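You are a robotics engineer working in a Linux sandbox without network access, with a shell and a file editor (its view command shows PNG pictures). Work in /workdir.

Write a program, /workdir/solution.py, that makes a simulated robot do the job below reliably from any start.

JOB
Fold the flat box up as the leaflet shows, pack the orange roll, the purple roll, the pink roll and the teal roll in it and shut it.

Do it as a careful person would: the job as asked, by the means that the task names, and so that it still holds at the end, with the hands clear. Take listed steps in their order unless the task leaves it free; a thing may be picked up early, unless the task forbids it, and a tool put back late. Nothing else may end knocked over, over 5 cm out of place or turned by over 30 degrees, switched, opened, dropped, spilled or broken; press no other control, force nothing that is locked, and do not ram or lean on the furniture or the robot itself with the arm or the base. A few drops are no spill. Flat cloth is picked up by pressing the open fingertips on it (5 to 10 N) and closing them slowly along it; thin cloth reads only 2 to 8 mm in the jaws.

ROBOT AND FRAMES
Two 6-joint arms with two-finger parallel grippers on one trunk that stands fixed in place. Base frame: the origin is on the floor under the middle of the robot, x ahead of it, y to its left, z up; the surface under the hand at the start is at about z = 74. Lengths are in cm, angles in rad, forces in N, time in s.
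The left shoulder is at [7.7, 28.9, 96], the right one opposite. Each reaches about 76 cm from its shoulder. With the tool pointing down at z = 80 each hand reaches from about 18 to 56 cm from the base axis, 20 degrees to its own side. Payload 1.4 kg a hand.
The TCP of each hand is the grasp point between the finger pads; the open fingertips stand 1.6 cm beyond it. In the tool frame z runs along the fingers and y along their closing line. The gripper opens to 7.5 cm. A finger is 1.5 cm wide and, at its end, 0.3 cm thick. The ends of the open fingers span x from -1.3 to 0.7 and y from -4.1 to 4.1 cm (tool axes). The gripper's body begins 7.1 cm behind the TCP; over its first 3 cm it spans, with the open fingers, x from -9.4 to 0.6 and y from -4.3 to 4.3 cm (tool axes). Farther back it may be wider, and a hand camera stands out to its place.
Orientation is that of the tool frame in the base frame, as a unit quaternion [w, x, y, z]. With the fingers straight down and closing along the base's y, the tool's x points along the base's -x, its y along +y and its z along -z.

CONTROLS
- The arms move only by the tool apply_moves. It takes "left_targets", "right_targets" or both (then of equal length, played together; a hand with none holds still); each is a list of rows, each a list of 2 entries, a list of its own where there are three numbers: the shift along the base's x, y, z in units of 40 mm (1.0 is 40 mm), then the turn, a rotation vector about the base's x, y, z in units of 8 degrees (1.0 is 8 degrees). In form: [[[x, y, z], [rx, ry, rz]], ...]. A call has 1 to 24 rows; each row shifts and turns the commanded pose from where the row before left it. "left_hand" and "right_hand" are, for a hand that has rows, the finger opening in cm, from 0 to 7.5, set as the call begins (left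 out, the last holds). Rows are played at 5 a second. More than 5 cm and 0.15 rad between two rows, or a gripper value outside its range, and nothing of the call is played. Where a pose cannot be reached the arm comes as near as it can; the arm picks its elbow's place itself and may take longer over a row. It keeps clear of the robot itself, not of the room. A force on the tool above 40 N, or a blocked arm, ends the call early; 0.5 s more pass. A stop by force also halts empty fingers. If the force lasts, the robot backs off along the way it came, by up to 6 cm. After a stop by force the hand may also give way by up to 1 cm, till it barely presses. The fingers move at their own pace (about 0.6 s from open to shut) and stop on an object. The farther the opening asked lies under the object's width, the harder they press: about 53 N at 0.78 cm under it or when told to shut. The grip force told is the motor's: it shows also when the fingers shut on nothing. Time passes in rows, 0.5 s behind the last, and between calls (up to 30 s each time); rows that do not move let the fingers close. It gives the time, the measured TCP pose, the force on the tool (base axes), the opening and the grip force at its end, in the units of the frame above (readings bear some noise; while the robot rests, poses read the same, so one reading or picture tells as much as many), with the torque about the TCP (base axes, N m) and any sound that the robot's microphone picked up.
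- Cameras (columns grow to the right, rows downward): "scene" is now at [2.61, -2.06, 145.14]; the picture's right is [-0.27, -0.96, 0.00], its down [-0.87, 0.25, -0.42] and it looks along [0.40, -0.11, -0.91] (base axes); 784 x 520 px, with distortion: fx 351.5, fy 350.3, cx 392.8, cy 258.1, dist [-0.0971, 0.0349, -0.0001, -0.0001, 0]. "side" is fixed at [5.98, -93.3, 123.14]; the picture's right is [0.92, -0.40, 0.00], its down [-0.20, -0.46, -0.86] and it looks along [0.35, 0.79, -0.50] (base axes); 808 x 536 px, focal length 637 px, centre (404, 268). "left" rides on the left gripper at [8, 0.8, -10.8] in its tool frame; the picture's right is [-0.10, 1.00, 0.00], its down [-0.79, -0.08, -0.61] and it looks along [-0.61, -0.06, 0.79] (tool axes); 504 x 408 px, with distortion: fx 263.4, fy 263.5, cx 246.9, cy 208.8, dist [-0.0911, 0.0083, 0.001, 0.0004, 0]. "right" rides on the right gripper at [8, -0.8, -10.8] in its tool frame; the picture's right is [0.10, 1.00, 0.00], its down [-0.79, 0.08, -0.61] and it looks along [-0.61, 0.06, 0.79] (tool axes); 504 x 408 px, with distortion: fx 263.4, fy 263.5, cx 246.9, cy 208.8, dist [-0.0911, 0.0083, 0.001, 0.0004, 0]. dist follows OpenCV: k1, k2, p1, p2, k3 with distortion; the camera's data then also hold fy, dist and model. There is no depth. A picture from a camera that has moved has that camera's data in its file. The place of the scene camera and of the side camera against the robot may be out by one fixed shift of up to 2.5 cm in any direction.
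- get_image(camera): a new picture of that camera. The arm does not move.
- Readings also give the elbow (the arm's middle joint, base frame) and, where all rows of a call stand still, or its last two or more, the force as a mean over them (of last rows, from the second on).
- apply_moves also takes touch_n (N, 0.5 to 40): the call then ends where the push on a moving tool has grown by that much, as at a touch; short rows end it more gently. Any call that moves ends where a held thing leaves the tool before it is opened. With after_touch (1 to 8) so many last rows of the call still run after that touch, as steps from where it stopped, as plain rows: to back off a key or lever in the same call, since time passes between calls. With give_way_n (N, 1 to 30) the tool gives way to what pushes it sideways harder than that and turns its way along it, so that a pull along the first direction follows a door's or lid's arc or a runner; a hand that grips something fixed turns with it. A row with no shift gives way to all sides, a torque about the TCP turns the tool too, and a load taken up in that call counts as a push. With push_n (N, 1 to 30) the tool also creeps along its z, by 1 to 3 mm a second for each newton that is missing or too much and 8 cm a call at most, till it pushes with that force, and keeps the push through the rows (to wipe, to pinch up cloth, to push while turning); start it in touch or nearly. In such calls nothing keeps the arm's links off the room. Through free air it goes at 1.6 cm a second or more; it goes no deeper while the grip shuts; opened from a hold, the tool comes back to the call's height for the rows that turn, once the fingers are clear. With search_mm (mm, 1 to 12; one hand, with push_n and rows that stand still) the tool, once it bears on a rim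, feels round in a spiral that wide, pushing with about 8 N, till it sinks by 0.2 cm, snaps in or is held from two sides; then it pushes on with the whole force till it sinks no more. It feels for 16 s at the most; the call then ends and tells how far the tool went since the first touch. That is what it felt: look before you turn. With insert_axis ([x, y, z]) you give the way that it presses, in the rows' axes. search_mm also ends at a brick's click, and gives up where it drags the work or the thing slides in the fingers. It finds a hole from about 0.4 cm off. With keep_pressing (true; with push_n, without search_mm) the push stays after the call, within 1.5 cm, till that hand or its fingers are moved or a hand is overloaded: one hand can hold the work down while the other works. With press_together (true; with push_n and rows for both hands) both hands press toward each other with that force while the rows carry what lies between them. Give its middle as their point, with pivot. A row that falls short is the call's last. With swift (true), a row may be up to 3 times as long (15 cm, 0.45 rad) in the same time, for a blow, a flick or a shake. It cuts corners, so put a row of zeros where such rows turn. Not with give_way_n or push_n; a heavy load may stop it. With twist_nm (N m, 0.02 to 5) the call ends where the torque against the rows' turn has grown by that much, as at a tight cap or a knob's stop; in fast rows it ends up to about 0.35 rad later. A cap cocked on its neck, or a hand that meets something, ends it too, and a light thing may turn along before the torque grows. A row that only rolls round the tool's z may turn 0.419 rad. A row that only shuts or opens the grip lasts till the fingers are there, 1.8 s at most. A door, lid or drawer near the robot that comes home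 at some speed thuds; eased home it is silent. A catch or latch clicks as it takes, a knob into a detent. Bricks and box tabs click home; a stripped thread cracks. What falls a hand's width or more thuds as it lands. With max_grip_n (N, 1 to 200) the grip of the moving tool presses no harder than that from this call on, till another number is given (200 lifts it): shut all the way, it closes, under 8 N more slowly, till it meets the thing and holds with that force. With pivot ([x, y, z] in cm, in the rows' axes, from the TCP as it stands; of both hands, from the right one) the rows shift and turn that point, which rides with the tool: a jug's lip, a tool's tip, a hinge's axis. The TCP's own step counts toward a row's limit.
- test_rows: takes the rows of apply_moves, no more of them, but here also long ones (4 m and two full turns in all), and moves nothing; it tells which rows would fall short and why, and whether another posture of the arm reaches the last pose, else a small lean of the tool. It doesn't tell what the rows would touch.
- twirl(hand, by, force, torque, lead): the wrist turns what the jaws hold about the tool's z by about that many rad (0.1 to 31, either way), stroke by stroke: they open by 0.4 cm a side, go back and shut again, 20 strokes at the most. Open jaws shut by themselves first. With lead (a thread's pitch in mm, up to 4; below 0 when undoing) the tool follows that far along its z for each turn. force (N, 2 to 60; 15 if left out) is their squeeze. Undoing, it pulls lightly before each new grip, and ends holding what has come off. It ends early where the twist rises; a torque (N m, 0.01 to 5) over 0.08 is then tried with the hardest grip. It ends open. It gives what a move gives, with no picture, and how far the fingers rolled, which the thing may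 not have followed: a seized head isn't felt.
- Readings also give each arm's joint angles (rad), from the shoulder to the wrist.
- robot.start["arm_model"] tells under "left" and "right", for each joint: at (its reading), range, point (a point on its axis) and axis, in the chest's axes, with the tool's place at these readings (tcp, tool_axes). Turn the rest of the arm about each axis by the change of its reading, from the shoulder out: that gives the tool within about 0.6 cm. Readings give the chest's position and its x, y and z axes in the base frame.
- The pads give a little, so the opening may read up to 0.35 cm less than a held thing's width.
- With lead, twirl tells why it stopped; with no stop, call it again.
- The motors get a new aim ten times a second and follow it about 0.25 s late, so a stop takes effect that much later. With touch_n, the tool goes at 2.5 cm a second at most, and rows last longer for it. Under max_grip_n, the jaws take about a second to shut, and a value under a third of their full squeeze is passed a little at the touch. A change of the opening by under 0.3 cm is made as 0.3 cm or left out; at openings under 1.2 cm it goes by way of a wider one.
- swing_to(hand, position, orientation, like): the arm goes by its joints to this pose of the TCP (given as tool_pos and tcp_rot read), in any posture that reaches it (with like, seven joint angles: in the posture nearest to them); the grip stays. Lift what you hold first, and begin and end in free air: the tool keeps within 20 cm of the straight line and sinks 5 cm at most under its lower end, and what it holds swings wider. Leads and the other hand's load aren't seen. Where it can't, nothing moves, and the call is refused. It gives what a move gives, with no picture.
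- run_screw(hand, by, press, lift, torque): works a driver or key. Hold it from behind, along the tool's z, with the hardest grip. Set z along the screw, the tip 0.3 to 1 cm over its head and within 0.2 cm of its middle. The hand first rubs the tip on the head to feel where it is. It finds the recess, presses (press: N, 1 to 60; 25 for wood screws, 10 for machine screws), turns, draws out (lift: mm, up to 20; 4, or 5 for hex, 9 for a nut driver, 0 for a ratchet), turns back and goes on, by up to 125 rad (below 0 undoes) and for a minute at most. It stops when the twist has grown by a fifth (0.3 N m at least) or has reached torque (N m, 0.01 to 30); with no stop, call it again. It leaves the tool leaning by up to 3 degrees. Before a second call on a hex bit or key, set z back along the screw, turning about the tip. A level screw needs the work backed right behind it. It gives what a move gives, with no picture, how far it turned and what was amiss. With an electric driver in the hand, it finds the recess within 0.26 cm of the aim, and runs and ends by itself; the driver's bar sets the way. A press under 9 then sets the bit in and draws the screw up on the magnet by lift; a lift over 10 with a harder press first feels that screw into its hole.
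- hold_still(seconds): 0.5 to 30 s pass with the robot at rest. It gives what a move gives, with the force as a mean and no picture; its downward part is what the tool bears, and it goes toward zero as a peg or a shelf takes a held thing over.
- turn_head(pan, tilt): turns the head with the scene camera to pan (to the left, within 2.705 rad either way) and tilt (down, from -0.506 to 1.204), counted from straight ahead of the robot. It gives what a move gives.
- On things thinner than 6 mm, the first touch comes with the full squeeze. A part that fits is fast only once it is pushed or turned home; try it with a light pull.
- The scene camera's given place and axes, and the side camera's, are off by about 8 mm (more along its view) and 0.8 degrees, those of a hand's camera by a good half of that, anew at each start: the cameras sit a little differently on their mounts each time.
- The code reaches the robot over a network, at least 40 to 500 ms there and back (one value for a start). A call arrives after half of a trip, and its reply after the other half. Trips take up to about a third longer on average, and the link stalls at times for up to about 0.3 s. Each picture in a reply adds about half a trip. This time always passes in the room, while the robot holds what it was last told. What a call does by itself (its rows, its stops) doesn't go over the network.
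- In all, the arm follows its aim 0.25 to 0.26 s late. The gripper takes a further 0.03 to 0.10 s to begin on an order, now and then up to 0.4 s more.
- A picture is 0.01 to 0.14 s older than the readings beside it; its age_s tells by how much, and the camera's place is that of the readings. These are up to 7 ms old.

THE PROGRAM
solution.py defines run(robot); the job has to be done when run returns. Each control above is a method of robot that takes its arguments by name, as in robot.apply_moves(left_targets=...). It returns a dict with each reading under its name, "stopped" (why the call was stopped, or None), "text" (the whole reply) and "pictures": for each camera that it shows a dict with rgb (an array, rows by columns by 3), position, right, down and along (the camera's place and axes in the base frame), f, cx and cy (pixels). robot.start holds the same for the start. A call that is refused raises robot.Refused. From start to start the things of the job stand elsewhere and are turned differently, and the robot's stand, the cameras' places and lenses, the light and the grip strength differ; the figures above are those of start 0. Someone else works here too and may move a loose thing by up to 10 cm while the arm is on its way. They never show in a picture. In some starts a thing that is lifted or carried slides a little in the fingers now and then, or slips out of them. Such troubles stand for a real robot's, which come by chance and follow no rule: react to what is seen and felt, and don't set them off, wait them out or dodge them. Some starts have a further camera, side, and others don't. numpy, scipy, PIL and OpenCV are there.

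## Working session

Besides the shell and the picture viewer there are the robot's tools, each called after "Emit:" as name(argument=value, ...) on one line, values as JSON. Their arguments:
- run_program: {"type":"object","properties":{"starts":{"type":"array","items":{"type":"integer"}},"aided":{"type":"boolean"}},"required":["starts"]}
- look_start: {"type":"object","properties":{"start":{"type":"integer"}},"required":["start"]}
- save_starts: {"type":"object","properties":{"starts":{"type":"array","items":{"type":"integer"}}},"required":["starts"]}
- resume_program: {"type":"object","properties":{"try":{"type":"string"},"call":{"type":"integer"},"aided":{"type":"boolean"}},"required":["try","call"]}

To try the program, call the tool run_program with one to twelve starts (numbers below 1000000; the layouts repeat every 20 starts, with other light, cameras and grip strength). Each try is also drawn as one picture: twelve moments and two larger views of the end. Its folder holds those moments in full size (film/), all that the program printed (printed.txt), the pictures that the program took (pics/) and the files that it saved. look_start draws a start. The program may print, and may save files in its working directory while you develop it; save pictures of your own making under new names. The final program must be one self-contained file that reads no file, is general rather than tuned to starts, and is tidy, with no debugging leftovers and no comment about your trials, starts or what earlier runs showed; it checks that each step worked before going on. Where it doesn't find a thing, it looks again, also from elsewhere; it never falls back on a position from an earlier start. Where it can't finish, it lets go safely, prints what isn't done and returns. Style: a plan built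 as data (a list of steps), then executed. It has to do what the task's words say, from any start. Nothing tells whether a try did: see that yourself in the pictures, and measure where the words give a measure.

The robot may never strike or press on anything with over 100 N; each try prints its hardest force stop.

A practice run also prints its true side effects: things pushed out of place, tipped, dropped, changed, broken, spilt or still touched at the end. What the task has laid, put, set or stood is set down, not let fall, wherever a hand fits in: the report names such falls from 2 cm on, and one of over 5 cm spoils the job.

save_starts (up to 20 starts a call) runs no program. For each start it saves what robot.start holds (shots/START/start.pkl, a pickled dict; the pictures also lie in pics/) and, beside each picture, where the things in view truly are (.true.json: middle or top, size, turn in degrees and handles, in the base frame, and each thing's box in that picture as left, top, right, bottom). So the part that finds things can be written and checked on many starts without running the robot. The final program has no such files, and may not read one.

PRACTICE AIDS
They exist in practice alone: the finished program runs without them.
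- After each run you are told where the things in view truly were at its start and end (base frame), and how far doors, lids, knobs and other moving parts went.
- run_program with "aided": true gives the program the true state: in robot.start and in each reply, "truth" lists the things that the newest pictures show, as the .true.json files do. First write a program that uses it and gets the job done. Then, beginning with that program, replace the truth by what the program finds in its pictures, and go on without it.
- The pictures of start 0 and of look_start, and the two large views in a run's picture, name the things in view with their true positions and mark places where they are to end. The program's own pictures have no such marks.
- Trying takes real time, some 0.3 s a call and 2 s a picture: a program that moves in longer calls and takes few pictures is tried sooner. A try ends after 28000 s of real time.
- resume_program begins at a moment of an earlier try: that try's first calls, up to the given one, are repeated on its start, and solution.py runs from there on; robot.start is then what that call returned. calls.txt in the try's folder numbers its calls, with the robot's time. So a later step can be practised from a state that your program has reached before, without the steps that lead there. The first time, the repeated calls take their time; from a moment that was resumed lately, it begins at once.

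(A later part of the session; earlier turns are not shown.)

View /workdir/v/m.png

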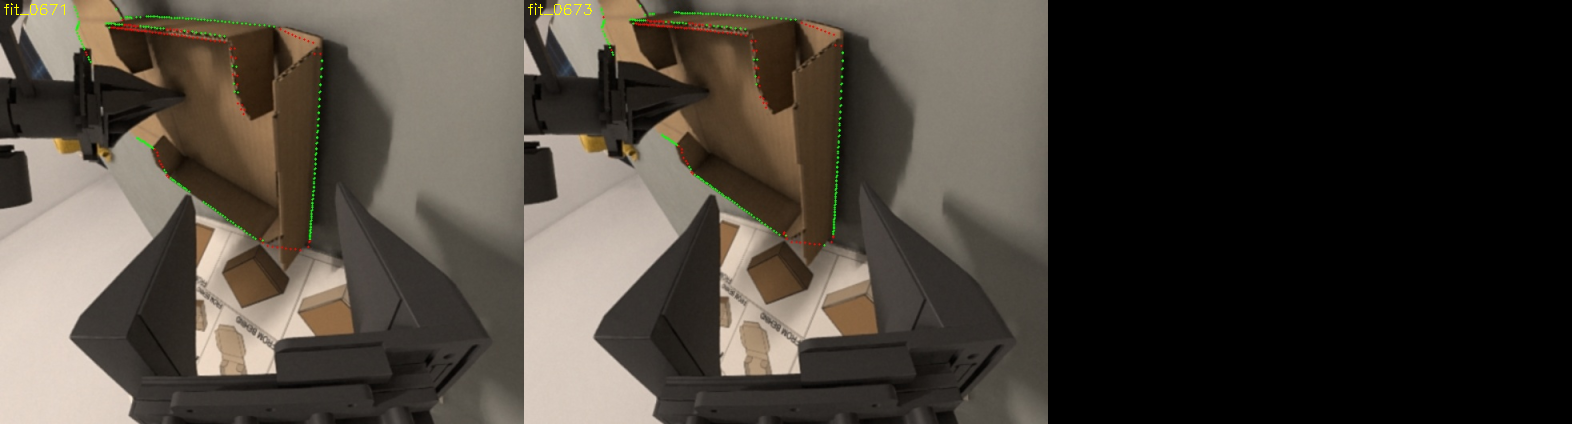

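```bash
cd /workdir && awk '$1!="#"{p=($1>=397 && $1<=421)} p{print}' runs/114_start65/log.txt | cut -c1-140 | sed -E 's/ +/ /g'; for r in $(ls runs | grep -E '^11[234]_'); do echo -n "$r: "; sed -n '/^== 6 /,/^== 10 /p' runs/$r/notes.txt | grep -E "^ear|done" | sed -E 's/^ear ([a-z])[a-z]* ([a-z])[a-z]* ear ([a-z]).*\[ *(-?[0-9]+)\.[0-9]* +([0-9]+)\.[0-9]*\]$/\1\2\3:\5/; s/.*done [0-9]+s cpu [0-9]+ //; s/ B[-0-9,]+ d([-0-9.]+),([-0-9.]+),([-0-9.]+)/ t\3;/; s/(fs|ns|fw|wt|iw|bw)[-0-9]+\/[-0-9]+ ?//g' | tr '\n' ' '; echo; done | cut -c1-175
```

```text
397 fold_ear:1508 R3 e0.7,0.3,0.3 r0,-1,0 F3,0,-1 T3,-3,9 o3.0g0 | 
# 397 done 82s cpu 8 fbe88/89 B38,-18,-13 d-0.3,-0.7,-2.6
# == 7 fold the far front ear in call 397
# ear far front ear right [10.32 12.35 0. ] [-1. 0. 0.] -1 [ 19.78 152.78]
398 let_go:1437 L5 e-0.2,-0.1,0.3 r0,0,0 F-1,0,1 T11,-4,1 o0.0g36 | 
399 rise:866 L5 e0.3,-0.4,0.0 r-1,0,0 F0,0,-2 T2,-7,-2 o1.3g0 | B37.9,-17.3,-12.0
# brace left [-6. 15.5 0.3] [ 0.7 -0.2 -0.7]
400 travel:931 L15 e-0.1,0.2,-0.5 r1,1,0 F2,-2,-1 T5,6,-4 o0.0g39 | 
401 land:846 L10 e0.2,-0.2,0.1 r0,0,0 F-2,1,2 T4,7,-7 o0.0g39 | 
402 land:852 L2 e0.3,-0.2,0.2 r0,0,0 F-1,1,3 T9,6,-3 o0.0g39 | 
403 land:852 L2 e0.2,-0.2,0.2 r0,0,0 F-1,2,2 T7,5,-2 o0.0g39 | 
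404 land:852 L2 e0.5,-0.3,0.5 r0,-1,0 F-2,2,4 T4,0,-1 o0.0g40 | B38.0,-17.4,-13.0
405 land:852 L2 e0.7,-0.5,0.8 r-1,-1,0 F-1,1,2 T4,3,-4 o0.0g38 | 
406 land:852 L2 e1.0,-0.6,1.1 r-1,-2,0 F-1,1,4 T4,6,-2 o0.0g39 | 
407 brace:1424 L3 e-0.1,-0.2,0.0 r-1,0,0 F3,-2,1 T-9,-7,-3 o0.0g39 | B37.8,-17.2,-12.0
408 brace:1424 L2 e-0.1,-0.3,0.0 r-1,0,0 F2,-2,4 T-7,-3,-8 o0.0g39 d7/0.25/0.18 | 
409 brace:1424 L1 e-0.2,-0.4,0.0 r-1,0,0 F3,-2,5 T-8,-7,-5 o0.0g39 d7/0.24/0.17 | 
410 travel:931 R24 e0.2,-1.9,4.3 r1,-5,10 F-3,-3,-1 T1,-8,2 o5.5g0 d6/0.21/0.21 | 
411 travel:931 R8 e-0.1,0.0,0.0 r0,0,0 F1,0,1 T-3,2,4 o5.5g0 | 
# look right 147/173 0.0,-0.3,-0.1 -0.1,-0.1,0.2 [727]
413 fold_ear:1493 R4 e0.1,-0.2,0.1 r0,0,0 F0,0,1 T-3,0,3 o5.5g0 | 
414 fold_ear:1495 R6 e0.0,-0.1,0.1 r0,0,0 F0,-1,2 T-3,1,2 o5.5g0 | 
415 fold_ear:1496 R9 e1.1,0.5,0.2 r2,-1,-1 F6,3,0 T5,3,4 o0.2g51 | fs91 ffe18 B38.8,-17.2,-10.0
416 fold_ear:1502 R9 e0.5,0.2,0.1 r1,-1,-1 F-1,-2,0 T2,1,-2 o0.2g52 | fs92 ffe67 fw-2 iw1 B38.6,-17.2,-11.0
417 fold_ear:1502 R8 e0.8,2.7,0.5 r5,-2,-7 F-2,3,0 T-14,6,-93 o0.3g52 | ffe95 fw-4 B41.0,-17.3,0.0,0.4
418 fold_ear:1506 R13 e0.2,0.3,-0.3 r1,-1,1 F-2,-2,-1 T5,-2,7 o0.2g51 | ffe57 fw-2 B39.5,-17.7,-5.0,0.2
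419 fold_ear:1507 R4 e-0.4,-0.1,-0.1 r0,1,1 F-4,-2,-1 T-2,-2,2 o3.0g0 | fs85 ffe51
420 fold_ear:1508 R3 e0.0,0.2,0.0 r1,0,1 F0,0,-1 T2,-3,2 o3.0g0 | 
# 420 done 54s cpu 6 ffe50/63 B40,-18,-5 d1.3,-1.2,5.6
# == 8 fold the near front ear in call 420
# ear near front ear left [-10.32 12.35 0. ] [0.98 0.21 0. ] -1 [ 23.95 163.95]
421 let_go:1437 L5 e-0.6,-0.3,0.0 r0,0,-1 F0,-1,0 T0,3,-8 o0.0g39 | 
112_start22: fbr:162 fbe88/89 t-0.1; ffr:152 ffe83/84 t0.8; nfl:163 nfe90/91 t-0.2; nbr:165 nbe90/91 t0.2; 
112_start23: fbr:162 fbe88/89 t-1.0; ffr:152 ffe76/80 t0.5; nfr:163 nfe87/91 t-3.5; nbr:165 nbe86/91 t-1.5; 
112_start24: fbr:162 fbe87/89 t-1.1; ffr:152 ffe81/84 t0.6; nfr:163 nfe88/91 t0.7; nbr:165 nbe88/91 t-0.5; 
112_start27: fbr:162 fbe90/89 t-1.4; ffr:152 ffe72/75 t0.2; nfl:163 nfe89/91 t-0.3; nbr:165 nbe90/91 t-1.0; 
112_start28: fbr:162 fbe89/89 t0.5; ffr:152 ffe84/84 t0.0; nfr:163 nfe87/91 t-2.8; nbr:165 nbe90/91 t0.3; 
112_start30: fbr:162 fbe87/89 t-3.5; ffr:152 ffe67/71 t-1.9; nfr:163 nfe88/91 t-1.7; nbr:165 nbr:163 nbe89/90 t-1.2; 
112_start31: fbr:162 fbe90/89 t1.5; ffr:152 ffe83/84 t2.2; nfr:163 nfe89/91 t-1.5; nbr:165 nbe91/91 t1.3; 
112_start32: fbr:162 fbe88/89 t-2.4; ffr:152 ffe82/84 t1.5; nfr:163 nfe89/91 t-0.5; nbr:165 nbe92/91 t-2.8; 
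112_start33: fbr:162 fbe87/89 t-0.9; ffr:152 ffe78/80 t0.0; nfr:163 nfe88/91 t-1.6; nbr:165 nbe90/91 t0.5; 
112_start34: fbr:162 fbe89/89 t-1.3; ffr:152 ffe83/84 t0.1; nfl:163 nfe90/91 t1.1; nbr:163 nbe90/90 t-0.5; 
112_start35: fbr:162 fbe88/89 t1.3; ffr:152 ffe79/84 t5.4; nfl:163 nfe90/91 t2.4; nbr:165 nbe89/91 t1.3; 
112_start39: fbr:162 fbe88/89 t0.0; ffr:152 ffe82/84 t0.0; nfr:163 nfe87/91 t-0.9; nbr:165 nbe89/91 t0.8; 
113_start40: fbr:162 fbe88/89 t-1.7; ffr:152 ffe82/84 t-1.3; nfr:163 nfr:156 nfe84/86 t-1.5; nbr:165 nbe89/91 t1.0; 
113_start41: fbr:159 fbe87/88 t1.0; ffr:152 ffe81/84 t2.4; nfr:163 nfe88/91 t-0.6; nbr:165 nbe89/91 t0.2; 
113_start43: fbr:162 fbe87/89 t-1.0; ffr:152 ffe82/84 t0.1; nfr:163 nfe87/91 t-0.9; nbr:165 nbe89/91 t-0.7; 
113_start45: fbr:162 fbe89/89 t-1.2; ffr:152 ffe84/84 t-1.2; nfl:163 nfe90/91 t0.1; nbr:165 nbe90/91 t-0.1; 
113_start46: fbr:162 fbe90/89 t-0.5; ffr:152 ffe84/84 t-1.2; nfr:163 nfe89/91 t-2.3; nbr:165 nbe91/91 t-0.3; 
113_start48: fbr:162 fbe86/89 t0.7; ffr:152 ffe82/84 t1.9; nfr:163 nfe87/91 t-0.2; nbr:165 nbe89/91 t1.6; 
113_start49: fbr:162 fbe89/89 t1.2; ffr:152 ffr:152 ffe83/84 t2.0; nfr:156 nfe85/86 t0.3; nbr:165 nbe90/91 t1.9; 
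113_start52: fbr:162 fbe88/89 t-1.1; ffr:152 ffe82/84 t-0.2; nfr:163 nfe86/91 t-1.2; nbr:163 nbe88/90 t0.5; 
113_start55: fbr:162 fbe89/89 t0.3; ffr:152 ffe82/84 t4.5; nfl:163 nfe89/91 t1.4; nbr:165 nbe89/91 t3.1; 
113_start56: fbr:162 fbe89/89 t0.8; ffr:152 ffe82/84 t-0.2; nfr:163 nfe88/91 t-0.8; nbr:165 nbe90/91 t-1.6; 
113_start57: fbr:162 fbe88/89 t0.8; ffr:152 ffe82/84 t1.8; nfr:156 nfe83/86 t-1.3; nbr:165 nbe89/91 t0.5; 
113_start58: fbr:162 fbe88/89 t-2.2; ffr:152 ffe80/80 t-3.5; nfl:165 nfe90/91 t-2.5; nbr:165 nbe92/91 t-1.2; 
114_start60: fbr:159 fbr:159 fbr:159 fbr:159 fbr:159 fbr:159 fbr:159 B39,-21,-9 d0.5,-0.3,0.1 
114_start61: fbr:162 fbe89/89 t0.9; ffr:152 ffe84/84 t1.8; nfr:163 nfe88/91 t0.1; nbr:165 nbe91/91 t1.4; 
114_start62: fbr:162 fbe88/89 t0.4; ffr:152 ffe82/84 t1.3; nfl:163 nfe88/91 t0.7; nbr:165 nbe89/91 t1.3; 
114_start63: fbr:162 fbe87/89 t-1.2; ffr:152 ffe82/84 t0.1; nfr:163 nfe88/91 t-0.7; nbr:165 nbe89/91 t-1.2; 
114_start65: fbr:162 fbe88/89 t-2.6; ffr:152 ffe50/63 t5.6; nfl:163 nfe88/91 t-0.3; nbr:165 nbe90/91 t-2.2; 
114_start68: fbr:162 fbe90/89 t0.9; ffr:152 ffe83/84 t1.9; nfr:163 nfe89/91 t-0.3; nbr:165 nbe90/91 t1.3; 
114_start70: 
114_start72: fbr:162 fbe89/89 t-0.9; ffr:152 ffe85/84 t-2.3; nfr:163 nfe90/91 t-1.3; nbr:163 nbe90/90 t-0.9; 
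114_start74: fbr:162 fbe88/89 t-0.3; ffr:152 ffe83/84 t0.5; nfl:163 nfe90/91 t2.3; nbr:165 nbe90/91 t0.6; 
114_start75: fbr:162 fbe87/89 t0.0; ffr:152 ffe82/84 t1.4; nfr:163 nfe88/91 t0.2; nbr:165 nbe88/91 t1.1; 
114_start76: fbr:162 fbe88/89 t-0.1; ffr:152 ffe82/84 t-0.4; nfr:163 nfe87/91 t-2.7; nbr:165 nbe90/91 t-0.1; 
114_start77: fbr:162 fbe89/89 t-0.7; ffr:152 ffe66/71 t0.8; nfr:163 nfe88/91 t-1.0; nbr:165 nbe89/91 t0.3; 
```

```bash
cd /workdir && ls && wc -l src/*.py && cat src/j_plan.py
```

```text
__pycache__
build.py
c.sh
cam.py
cc.sh
common.py
devbot.py
dg.sh
dup.py
dv.py
dw.py
e17.py
e18.py
e19.py
e20.py
e21.py
e22.py
e23.py
e24.py
e25.py
e26.py
e27.py
e28.py
e29.py
e30.py
e31.py
e32.py
e33.py
e33t.py
e34.py
e35.py
e36.py
e37.py
e38.py
e39.py
e40.py
e41.py
e42.py
e43.py
e44.py
e45.py
e46.py
e47.py
e48.py
e49.py
ed.py
f.sh
final.py
final_run.py
flatfit.py
fr.py
fr2.py
l.sh
lifts.py
lk.py
mk.sh
mock.py
mont.py
old
p.sh
p1.py
p2.py
p3.py
p4.py
pics
rl.py
runs
shots
show.sh
solution.py
src
start0
t11.py
t12.py
t13.py
t14.py
t15.py
t16.py
t17.py
t18.py
t19.py
t20.py
t21.py
t22.py
t23.py
t24.py
t25.py
t26.py
t27.py
t28.py
t29.py
t30.py
t31.py
t32.py
t33.py
t34.py
t35.py
t36.py
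t37.py
t38.py
t39.py
t40.py
t41.py
tk.py
tv.py
v
   287 src/a_geom.py
   241 src/b_vision.py
    78 src/b_where.py
   395 src/c_robot.py
    43 src/d_fold.py
   329 src/e_roll.py
   135 src/f_twist.py
   263 src/g_front.py
   101 src/g_pack.py
   228 src/h_lid.py
   136 src/i_slide.py
   283 src/j_plan.py
  2519 total


# ---------------------------------------------------------------- the steps

HEAD_POSES = (-.15, 1.08), (-.45, 1.0), (.15, 1.0), (-.15, .85)
# Views of the blank for each hand: a place in box axes, and the hand's heading, roll and lean.
VIEWS = {"right": (((2, 0, 16), 0, 0, 0), ((0, -4, 8), 90, 15, 0), ((-2, -8, 8), -60, -20, 0), ((0, -18, 9), 0, 15, -20)),
         "left": (((0, 6, 14), -50, 0, -15), ((0, 8, 9), 0, -20, 0), ((0, 8, 9), -110, 15, -20))}
EARS = "far front ear", "near front ear", "far back ear", "near back ear"
FRONT_SHAPES = LOCKED, *(front_shape(*angles) for angles in ((52, 57, 40), (52, 35, 4), (28, 40, 5), (3, 25, 8)))
LID_SHAPES = RAISED, SHUT, *({**RAISED, "back wall": wall, "lid": lid} for wall, lid in ((50, 28), (54, 58), (85, 82)))
# Grips that lift an edge: the squeeze, and how far behind the crease the thumb stands at most. A flat edge meets only
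# the fingertip's rim and needs a hard squeeze, under which the thumb soon slips; a raised one sticks to the pad.
FLAT_GRIPS = (25, 4), (20, .9), (20, 4), (25, .9), (13, 4)
CHAIN_GRIPS = (13, 4), (18, 4), (25, 4)         # the thumb must not get onto the narrow wall top
RAISED_GRIPS = (8, 4), (10, 4), (6, 4), (18, 4)
UNTOUCHED = (38.5, -17, -7)     # where the search for a good place begins


def clear_hands(robot):
    """Put back a roll that is held, let go of the box and park both hands."""
    arm, grasp = robot.carrying or (None, None)
    if arm and holds_roll(arm):
        robot.travel(arm, lifted(grasp, OVER_WALLS))
        set_down(robot, arm, grasp)
    robot.carrying = None
    for arm in sorted(robot.arms.values(), key=lambda arm: arm is robot.bracing):
        if arm is robot.bracing:
            let_go(robot)
        elif robot.box and robot.clearance(arm, arm.goal, arm.opening, other=False) < 1.5:
            robot.move(arm, grip=WIDE if arm.opening > 4 else 3.5, squeeze=200, wait=4)
            p, R = arm.pose(arm.goal)
            if arm.margin(arm.joints(p - 4 * R[:, 2], R), 0) > 0:
                robot.move(arm, (p - 4 * R[:, 2], R), step=1)
            robot.rise(arm)
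    for name in ("right", "left"):
        robot.park(robot.arms[name])


def see_box(robot, view):
    """Find the box in a scene picture, wherever it has got to and whatever has sprung back; the view, placed against it."""
    known = robot.box
    changes = known and (LID_SHAPES if known.angles["back wall"] > 10 else FRONT_SHAPES if front_bend(known) > 30 else None)
    shapes = [known.folded(change) for change in changes] if changes else [known]
    guesses = [box for box in [find_box(view, shape) for shape in shapes] + shapes if box]
    if not guesses:
        raise Failed("the box cannot be seen")
    return robot.look("scene", slid=1.5, guesses=guesses, view=view)


def find_things(robot):
    """With the hands clear, find the box, the leaflet and the rolls; the head turns further if one is not seen."""
    clear_hands(robot)
    robot.rolls = {colour: place for colour, place in robot.rolls.items() if colour in robot.packed}
    for pan, tilt in HEAD_POSES:
        robot.take(robot.api.turn_head(pan=pan, tilt=tilt))
        try:
            view = see_box(robot, robot.view("scene"))
        except Failed as trouble:
            missing = str(trouble)
            continue
        see_packed(robot, view)
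        robot.leaflet = robot.leaflet or find_leaflet(view)
        missing = [f"the {colour} roll" for colour in SPOTS if colour not in robot.rolls] + ["the leaflet"] * (not robot.leaflet)
        if not missing:
            return
        missing = " and ".join(missing) + " cannot be seen"
    raise Failed(missing)


def survey(robot):
    robot.leaflet = None
    find_things(robot)
    robot.tray, robot.brink = list(robot.rolls.values()), min(SURE_TABLE, robot.box.place[0] - 7)


def calibrate(robot, name):
    """Look at the blank in several postures, which tells how far the arm's readings are off."""
    arm = robot.arms[name]

    def serves(pose):
        return merit(robot, arm, [pose]) > 1 and len(card_edges(arm.lens(pose), robot.box)[0]) > 110

    robot.park(robot.other(arm))
    for spot, angle, roll, lean in VIEWS[name]:
        poses = (placed(robot.box.at(spot + vec(x, y, 0)), tool(turn(UP, angle + swung) @ Y, roll, lean + more))
                 for x in (0, -4, 4) for y in (0, 5, 10) for swung in (0, -25, 25) for more in (0, -15, -30, -45, 15))
        for pose in itertools.islice(filter(serves, poses), 1):
            robot.travel(arm, pose, WIDE)
            robot.look(name, slid=0)
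    robot.park(arm)
    robot.look("scene", slid=0)
    note("cal", name, np.degrees(arm.offset).round(1))


def panel_needs(robot, name):
    stages = (0, plan_thumb), (18, plan_curl), (75, plan_thumb)
    return [({name: angle}, planner, [name]) for angle, planner in stages if angle > robot.box.angles[name] - 30]


def lift_off(robot, chain):
    """Fold a chain of panels until its edge stays high enough to be pinched; where one grip slips, the next is tried."""
    flat, raised = itertools.cycle(CHAIN_GRIPS if len(chain) > 1 else FLAT_GRIPS), itertools.cycle(RAISED_GRIPS)
    for _ in range(12):
        rest = sum(robot.box.angles[name] for name in chain)
        if rest >= PINCHED:
            return
        fold(robot, chain, *next(flat if rest < 2 else raised))
    raise Failed(f"the {chain[-1]} does not come off the table")


def vantage(robot, arm, name, shapes):
    """How sharply, and from which pose, a hand camera tells a crease's angle best, by edges that stand against the table."""
    box, parent = robot.box, PANELS[name][0]
    creases = [name] + [other for other in NAMES[1:] if other != name and box.angles[other]]
    known = np.diag(np.r_[1, 1, 1, .05, .05, .05, 20, np.full(len(creases) - 1, 4)] ** -2)
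    middle = (2 * box.on(parent, OUTLINES[parent].mean(0)) + box.crease(name)[0]) / 3

    def sharpness(pose, shape):
        lens = arm.lens(pose)
        points, normals, owners = card_edges(lens, shape)
        if len(points) < 40:
            return 0
        bare = shape.cast(lens.eye, lens.rays(lens.project(points) + 7 * normals))[0] == 0
        J = edge_rates(lens, shape, points[bare], normals[bare], owners[bare], creases)
        return np.linalg.inv(J.T @ J / 9 + known)[6, 6] ** -.5

    def rate(pose):
        return merit(robot, arm, [pose], touching=()) > 1.5 and min(sharpness(pose, shape) for shape in shapes)

    axes = [tool(turn(UP, angle) @ X, 0, lean) for angle in range(0, 360, 30) for lean in (-20, 0, 20, 40)]
    return best_of([placed(middle - far * R @ arm.camera[1][:, 2], R, arm.camera[0]) for R in axes for far in (23, 29)], rate)


def face(robot, arm, name, shapes):
    """Take a hand camera to where it tells these shapes of the box apart."""
    rating, pose = vantage(robot, arm, name, shapes)
    note(f"vantage {rating:.1f}")
    if not rating:
        raise Failed(f"no view of the {name}")
    robot.travel(arm, pose, WIDE)


def stand_up(robot, name, wished):
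    """Fold a panel until it stays upright by itself; with each push a little less will do."""
    make_room(robot, panel_needs(robot, name), wished)
    for enough in (84, 83, 80, 78, 77, 76):
        lift_off(robot, [name])
        arm = curl(robot, [name]) if robot.box.angles[name] < 48 else flatten(robot, [name], 160)
        face(robot, arm, name, [robot.box.folded({name: robot.box.angles[name] + off}) for off in (-10, 8)])
        robot.look(arm.name, {name: (10, 106), **{ear: (-24, 4) for ear in family(name)[1:]}}, 1.5)
        check(robot, "measured")
        if robot.box.angles[name] >= enough:
            return
    raise Failed(f"the {name} does not stay up")


def turn_ear(robot, name, least):
    make_room(robot, [({}, plan_ear, ear) for ear in EARS if robot.box.angles[ear] < 40], UNTOUCHED, .7)
    for _ in range(2):
        fold_ear(robot, name)
        if robot.box.angles[name] >= least:
            return
    raise Failed(f"the {name} does not stay in")


def ready_to_roll(box):
    return box.angles["front wall"] > 13 and front_bend(box) > 38


def lift_front(robot):
    """Crease the front wall and the wall top so far that the inner wall can be rolled in. Returns the hand's place for that."""
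    for _ in range(4):
        if front_bend(robot.box) > 30:
            make_room(robot, [({}, plan_roll)], (37, -14, -15), .5)
            cut = face_front(robot)
            if ready_to_roll(robot.box):
                return cut
        let_go(robot)
        if front_bend(robot.box) < PINCHED and robot.box.angles["front wall"] < 12:
            make_room(robot, [({}, plan_thumb, FRONT[1:])], (38.5, -15, -10))
            lift_off(robot, FRONT[1:])
        make_room(robot, [({}, plan_raise), (front_shape(25, 45, 0), plan_roll)], (37, -14, -15), .7)
        raise_front(robot)
    raise Failed("the front wall does not stay up")


def lock_front(robot):
    """Roll the inner wall in and press it home. Its tabs click as they go in, and without them the front wall springs back."""
    if robot.box.angles["front wall"] < 80:
        cut = lift_front(robot)
        robot.clicks = 0
        roll_front(robot, cut)
        find_things(robot)
        check(robot, "rolled")
    for _ in range(3):
        if robot.box.angles["front wall"] > 80:
            press_home(robot)
            find_things(robot)
            check(robot, "pressed")
        if robot.clicks >= 2:
            break
    if robot.box.angles["front wall"] < 80:
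        raise Failed("the tabs do not go into their slots")


def last_needs(robot, angles):
    return [(angles, plan_lid)] + [(angles, plan_carry, colour) for colour in SPOTS if colour not in robot.packed]


def lift_back(robot):
    if robot.box.angles["back wall"] < 10:
        flap = [({}, plan_thumb, ["flap"])] if robot.box.angles["flap"] < PINCHED else []
        make_room(robot, flap + [({"flap": max(17, robot.box.angles["flap"])}, plan_back)] + last_needs(robot, RAISED), (37, -12, 0))
        lift_off(robot, ["flap"])
        arm = raise_back(robot)
        check(robot, "back")
        robot.look(arm.name, {"back wall": (0, 45), "flap": (20, 80)})
    if robot.box.angles["back wall"] < 10:
        raise Failed("the back wall does not stay up")


def pack(robot, *colours):
    for colour in colours:
        for _ in range(3):
            if colour not in robot.packed and colour in robot.rolls:
                carry(robot, colour)
        if np.abs(robot.box.local(robot.rolls.get(colour, (0, 99)))).max() > 5.6:
            raise Failed(f"the {colour} roll is not seen in the box")
        robot.packed.add(colour)


def is_shut(box):
    return box.angles["back wall"] + box.angles["lid"] > 176


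def close(robot):
    """Shut the lid, and see with the hands clear that it stays shut."""
    if not is_shut(robot.box):
        make_room(robot, [({}, plan_lid)], (35, -12, 0), .6)
        shut_lid(robot)
        find_things(robot)
        check(robot, "shut")
    if not is_shut(robot.box):
        raise Failed("the lid springs open")


PLAN = [
    ("find the blank, the rolls and the leaflet", survey),
    ("measure the right arm", calibrate, "right"),
    ("measure the left arm", calibrate, "left"),
    ("measure again where the things are", survey),
    ("fold the far side up", stand_up, "far side", UNTOUCHED),
    ("fold the near side up", stand_up, "near side", UNTOUCHED),
    ("fold the far back ear in", turn_ear, "far back ear", 78),
    ("fold the far front ear in", turn_ear, "far front ear", 62),
    ("fold the near front ear in", turn_ear, "near front ear", 62),
    ("fold the near back ear in", turn_ear, "near back ear", 78),
    ("fold the front wall up", lift_front),
    ("roll the inner wall in and lock its tabs", lock_front),
    ("fold the far wing in", stand_up, "far wing", (39, -12, 0)),
    ("fold the near wing in", stand_up, "near wing", (39, -12, 0)),
    ("fold the flap in and the back wall up", lift_back),
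    *((f"pack the {colour} roll", pack, colour) for colour in ("orange", "purple", "pink", "teal")),
    ("see that all rolls lie at their places", pack, *SPOTS),
    ("shut the lid", close),
]


def attempt(robot, text, action, *arguments):
    """Do a step; after a mishap, clear the hands, look round and try again. Tells whether it worked."""
    robot.wary = 0
    for again in range(7):
        try:
            if again and action is not survey:
                find_things(robot)
            action(robot, *arguments)
            return True
        except (Failed, robot.api.Refused) as trouble:
            print(f"Trying to {text}: {trouble}")
            note("FAILED", trouble)
            check(robot, "failed")
    return False
```

```bash
cd /workdir && cat src/g_pack.py && cat src/b_where.py
```

```text
# ---------------------------------------------------------------- packing the rolls

SPOTS = {"orange": (-3.3, -3.3), "purple": (3.3, -3.3), "teal": (3.3, 3.3), "pink": (-3.3, 3.3)}
ON_ROLL, OVER_WALLS = vec(-.35, 0, TIP - .8), 5.5

# Points on a finger's lower part: x, distance beyond the pad, z (tool axes).
FINGER_POINTS = np.array([(x, y, z) for z, edge, thick in ((1.7, -.7, .28), (1, -1.4, .38), (0, -2.1, .55), (-1, -2.8, .75),
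                                                            (-2, -3.5, 1.15), (-3.5, -4.5, 1.75), (-5, -5.8, 2.35))
                          for x in np.linspace(edge, .55, 5) for y in (0, thick)])


def on_roll(middle, heading, lean):
    return placed(vec(*middle[:2], ROLL_FLOOR + 1.45), tool(turn(UP, heading) @ X, 0, lean), ON_ROLL)


def grasp_ratings(robot, arm, colour, middle, lean, opening):
    """For each heading of the jaws, how well the hand takes a roll at this place."""
    poses = [on_roll(middle, heading, lean) for heading in range(0, 360, 15)]
    q = np.array([joints_of(arm, [lifted(pose, by) for pose in poses]) for by in (0, OVER_WALLS)])
    finger = FINGER_POINTS + Y * opening / 2
    points = np.array([p + np.vstack([finger, finger * [1, -1, 1]]) @ R.T for p, R in poses])
    gaps = [robot.box.distances(points)[..., 1:].min(-1)]
    gaps += [cylinder_distance(points, place, ROLL_RADIUS, ROLL_FLOOR + ROLL_HEIGHT) for name, place in robot.rolls.items() if name != colour]
    room = robot.clearance(arm, q, opening, touching=NAMES + ["rolls"], other=False).min(0)
    return np.min([arm.margin(q).min(0) * 10 - .5, room, 2 * np.min(gaps, (0, 2)) - .3, np.full(len(poses), 1.8)], 0)


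def plan_carry(robot, colour):
    """The arm, the lean and the two headings that take a roll to its place in the box."""
    options = []
    for arm in robot.arms.values():
        for lean in range(-35, 36, 7):
            takes = grasp_ratings(robot, arm, colour, robot.rolls[colour], lean, WIDE)
            puts = grasp_ratings(robot, arm, colour, robot.box.at((*SPOTS[colour], 0)), lean, 6.4)
            room = min(takes.max(), puts.max())
            headings = [15 * ratings.argmax() for ratings in (takes, puts)]
            options.append((min(room * 2, room + 2 - abs(lean) / 35 + .3 * (arm.name == "left")), (arm, lean, *headings)))
    return max(options, key=lambda option: option[0])


def see_rolls(robot, view):
    """Note where the rolls are that show in a picture, and name them."""
    found = {colour: find_roll(view, colour) for colour in SPOTS}
    found = {colour: place for colour, place in found.items() if place is not None}
    robot.rolls.update(found)
    return found


def see_packed(robot, view):
    """Note which of the rolls in a picture lie at their places, clear of where the lid's wings and flap come down."""
    for colour, place in see_rolls(robot, view).items():
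        place, leeway = robot.box.local(place), .5 * (colour in robot.packed)
        robot.packed.discard(colour)
        if np.abs(place).max() < 4.3 + leeway and np.linalg.norm(place - SPOTS[colour]) < 1.8 + leeway:
            robot.packed.add(colour)


def holds_roll(arm):
    return abs(arm.opening + .2 - 2 * ROLL_RADIUS) < .7


def set_down(robot, arm, pose):
    robot.lower(arm, pose, (OVER_WALLS - .3, 4.4, 3.6, 2.8, 1.6, -.4))
    robot.move(arm, wait=1)
    robot.move(arm, grip=6.4, wait=4)
    robot.carrying = None
    robot.rise(arm, OVER_WALLS)


def carry(robot, colour):
    """Take a roll across its rim and set it down at its place in the box."""
    arm, lean, taking, putting = planned(robot, plan_carry, colour)
    note("pack", colour, arm.name, lean, taking, putting)
    expected, spot = robot.rolls[colour], vec(*SPOTS[colour], 0)
    robot.make_way(arm, [lifted(on_roll(*where, lean), 3) for where in ((expected, taking), (robot.box.at(spot), putting))])
    robot.travel(arm, lifted(on_roll(expected, taking, lean), OVER_WALLS), WIDE)
    if colour not in see_rolls(robot, robot.view(arm.name)) or np.linalg.norm(robot.rolls[colour] - expected) > 3:
        raise Failed(f"the {colour} roll is not where it was")
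    grasp = on_roll(robot.rolls[colour], taking, lean)
    robot.lower(arm, grasp, (4.4, 3.5, 2.7, 1.9, 1, 0))
    robot.move(arm, grip=0, squeeze=20, wait=6)
    if not holds_roll(arm):
        raise Failed(f"the fingers missed the {colour} roll")
    robot.carrying = arm, grasp
    del robot.rolls[colour]
    robot.rise(arm, OVER_WALLS)
    robot.travel(arm, lifted(on_roll(robot.box.at(spot), putting, lean), OVER_WALLS))
    if not holds_roll(arm):
        raise Failed(f"the {colour} roll slipped")
    view = robot.view(arm.name)
    p, R = arm.now
    held = p + R @ ON_ROLL
    seen = find_roll(view, colour, held[2] - 1.45)
    askew = np.zeros(2) if seen is None else R[:2, 0] * np.clip((seen - held[:2]) @ R[:2, 0], -1.2, 1.2)
    trace("askew", askew, seen is None)
    robot.look(arm.name, view=view)
    set_down(robot, arm, on_roll(robot.box.at(spot)[:2] - askew, putting, lean))
    robot.move(arm, wait=1)
    see_packed(robot, robot.look(arm.name))


# ---------------------------------------------------------------- finding the things on the table

ROLL_RADIUS, ROLL_HEIGHT, ROLL_FLOOR = 2.7, 2.2, TABLE + .3


def find_roll(view, colour, floor=ROLL_FLOOR):
    """The middle of a roll that lies flat at this height; None if it is not seen."""
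    mask = tinted(colours(view), colour).astype(np.uint8)
    _, _, stats, middles = cv2.connectedComponentsWithStats(cv2.morphologyEx(mask, cv2.MORPH_CLOSE, np.ones((3, 3))))
    mask = cv2.GaussianBlur(mask.astype(np.float32), (0, 0), 1)
    ring = np.array([turn(UP, angle) @ X for angle in range(0, 360, 8)])
    best = .4, None
    for i in 1 + np.argsort(-stats[1:, 4])[:4]:
        middle = view.on_plane(middles[i], floor + 1.8)[0] - 1.8 * UP
        if stats[i, 4] < 40 or not 10 < middle[0] < 80 or abs(middle[1]) > 80:
            continue
        for step, count, band in ((.25, 10, .45), (.06, 5, .25)):
            rim = ROLL_RADIUS * ring + ROLL_HEIGHT * UP * (ring @ (view.eye - middle) < ROLL_RADIUS)[:, None]
            shifts = np.stack(np.meshgrid(*[np.arange(-count, count + 1) * step] * 2, 0), -1).reshape(-1, 3)
            inside, outside = (sample(mask, view.project((middle + shifts)[:, None] + rim + k * band * ring)) for k in (-1, 1))
            scores = (inside - outside).mean(1)
            middle = middle + shifts[scores.argmax()]
        best = max(best, (scores.max(), middle[:2]), key=lambda pair: pair[0])
    return best[1]


CELL = .5
MAP = np.stack(np.meshgrid(np.arange(10, 90, CELL), np.arange(-90, 50, CELL), TABLE, indexing="ij"), -1)[:, :, 0]
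HIDDEN = MAP[..., 0] < 20       # the robot's own plate hides this much of the table


def from_above(view, image):
    """An image of the scene camera as a map of the table's plane."""
    return sample(image.astype(np.float32), view.project(MAP))


def best_match(evidence, shapes, headings):
    """Where a stencil gathers most evidence, and what share of the best possible. shapes gives its weighted outlines at a heading."""
    best, half = (-np.inf, None), 70
    for heading in headings:
        stencil = np.zeros((2 * half + 1,) * 2, np.float32)
        for weight, outline in shapes(heading):
            cv2.fillPoly(stencil, [np.int32((outline[:, 1::-1] / CELL + half) * 16)], weight, shift=4)
        scores = cv2.filter2D(np.float32(evidence), -1, stencil, borderType=cv2.BORDER_CONSTANT) / np.abs(stencil).sum()
        cell = np.unravel_index(scores.argmax(), scores.shape)
        best = max(best, (scores[cell], vec(*MAP[cell][:2], heading)), key=lambda pair: pair[0])
    return best


def find_box(view, known=None):
    """The flat blank, or the box in a known shape and near a known place; None if it is not seen."""
    def shapes(heading):
        box = Box((*(known.place[:2] if known else (0, 0)), heading), known and known.angles)
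        for name in NAMES:
            corners = box.on(name, OUTLINES[name]) - view.eye
            yield 1, view.eye + corners * (TABLE - view.eye[2]) / corners[:, 2:] - box.origin

    evidence = (2 * from_above(view, tinted(colours(view), "card")) - 1) * ~HIDDEN
    share, place = best_match(evidence, shapes, known.place[2] + np.arange(-44, 45, 2) if known else np.arange(-180, 180, 2))
    return Box(place, known and known.angles) if share > .3 else None


def find_leaflet(view):
    """The middle of the leaflet's foot and the level way that it faces; None if it is not seen."""
    def shapes(heading):
        for weight, front, half in ((-1, -4, 25), (1, 0, 21.5)):
            corners = [(front, -half, 0), (front, half, 0), (7, half + 1, 0), (7, -half - 1, 0)]
            yield weight, np.array(corners) @ turn(UP, heading).T

    hsv = colours(view)
    bright = cv2.morphologyEx(from_above(view, hsv[..., 2]), cv2.MORPH_CLOSE, np.ones((3, 3)))
    bright = np.clip(8 * np.log(bright / np.median(bright[30:110, 60:240]) + .01) - 1.3, -1, 1)
    cream = cv2.blur(from_above(view, (np.abs(hsv[..., 0] - 45) < 35) & (hsv[..., 1] > .04)), (3, 3))
    evidence = np.minimum(bright, 2 * cream - .6) * (1 - from_above(view, tinted(hsv, "card"))) * ~HIDDEN
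    share, place = best_match(evidence, shapes, np.arange(-40, 41, 2))
    return (vec(*place[:2], TABLE), -turn(UP, place[2]) @ X) if share > .2 else None
```

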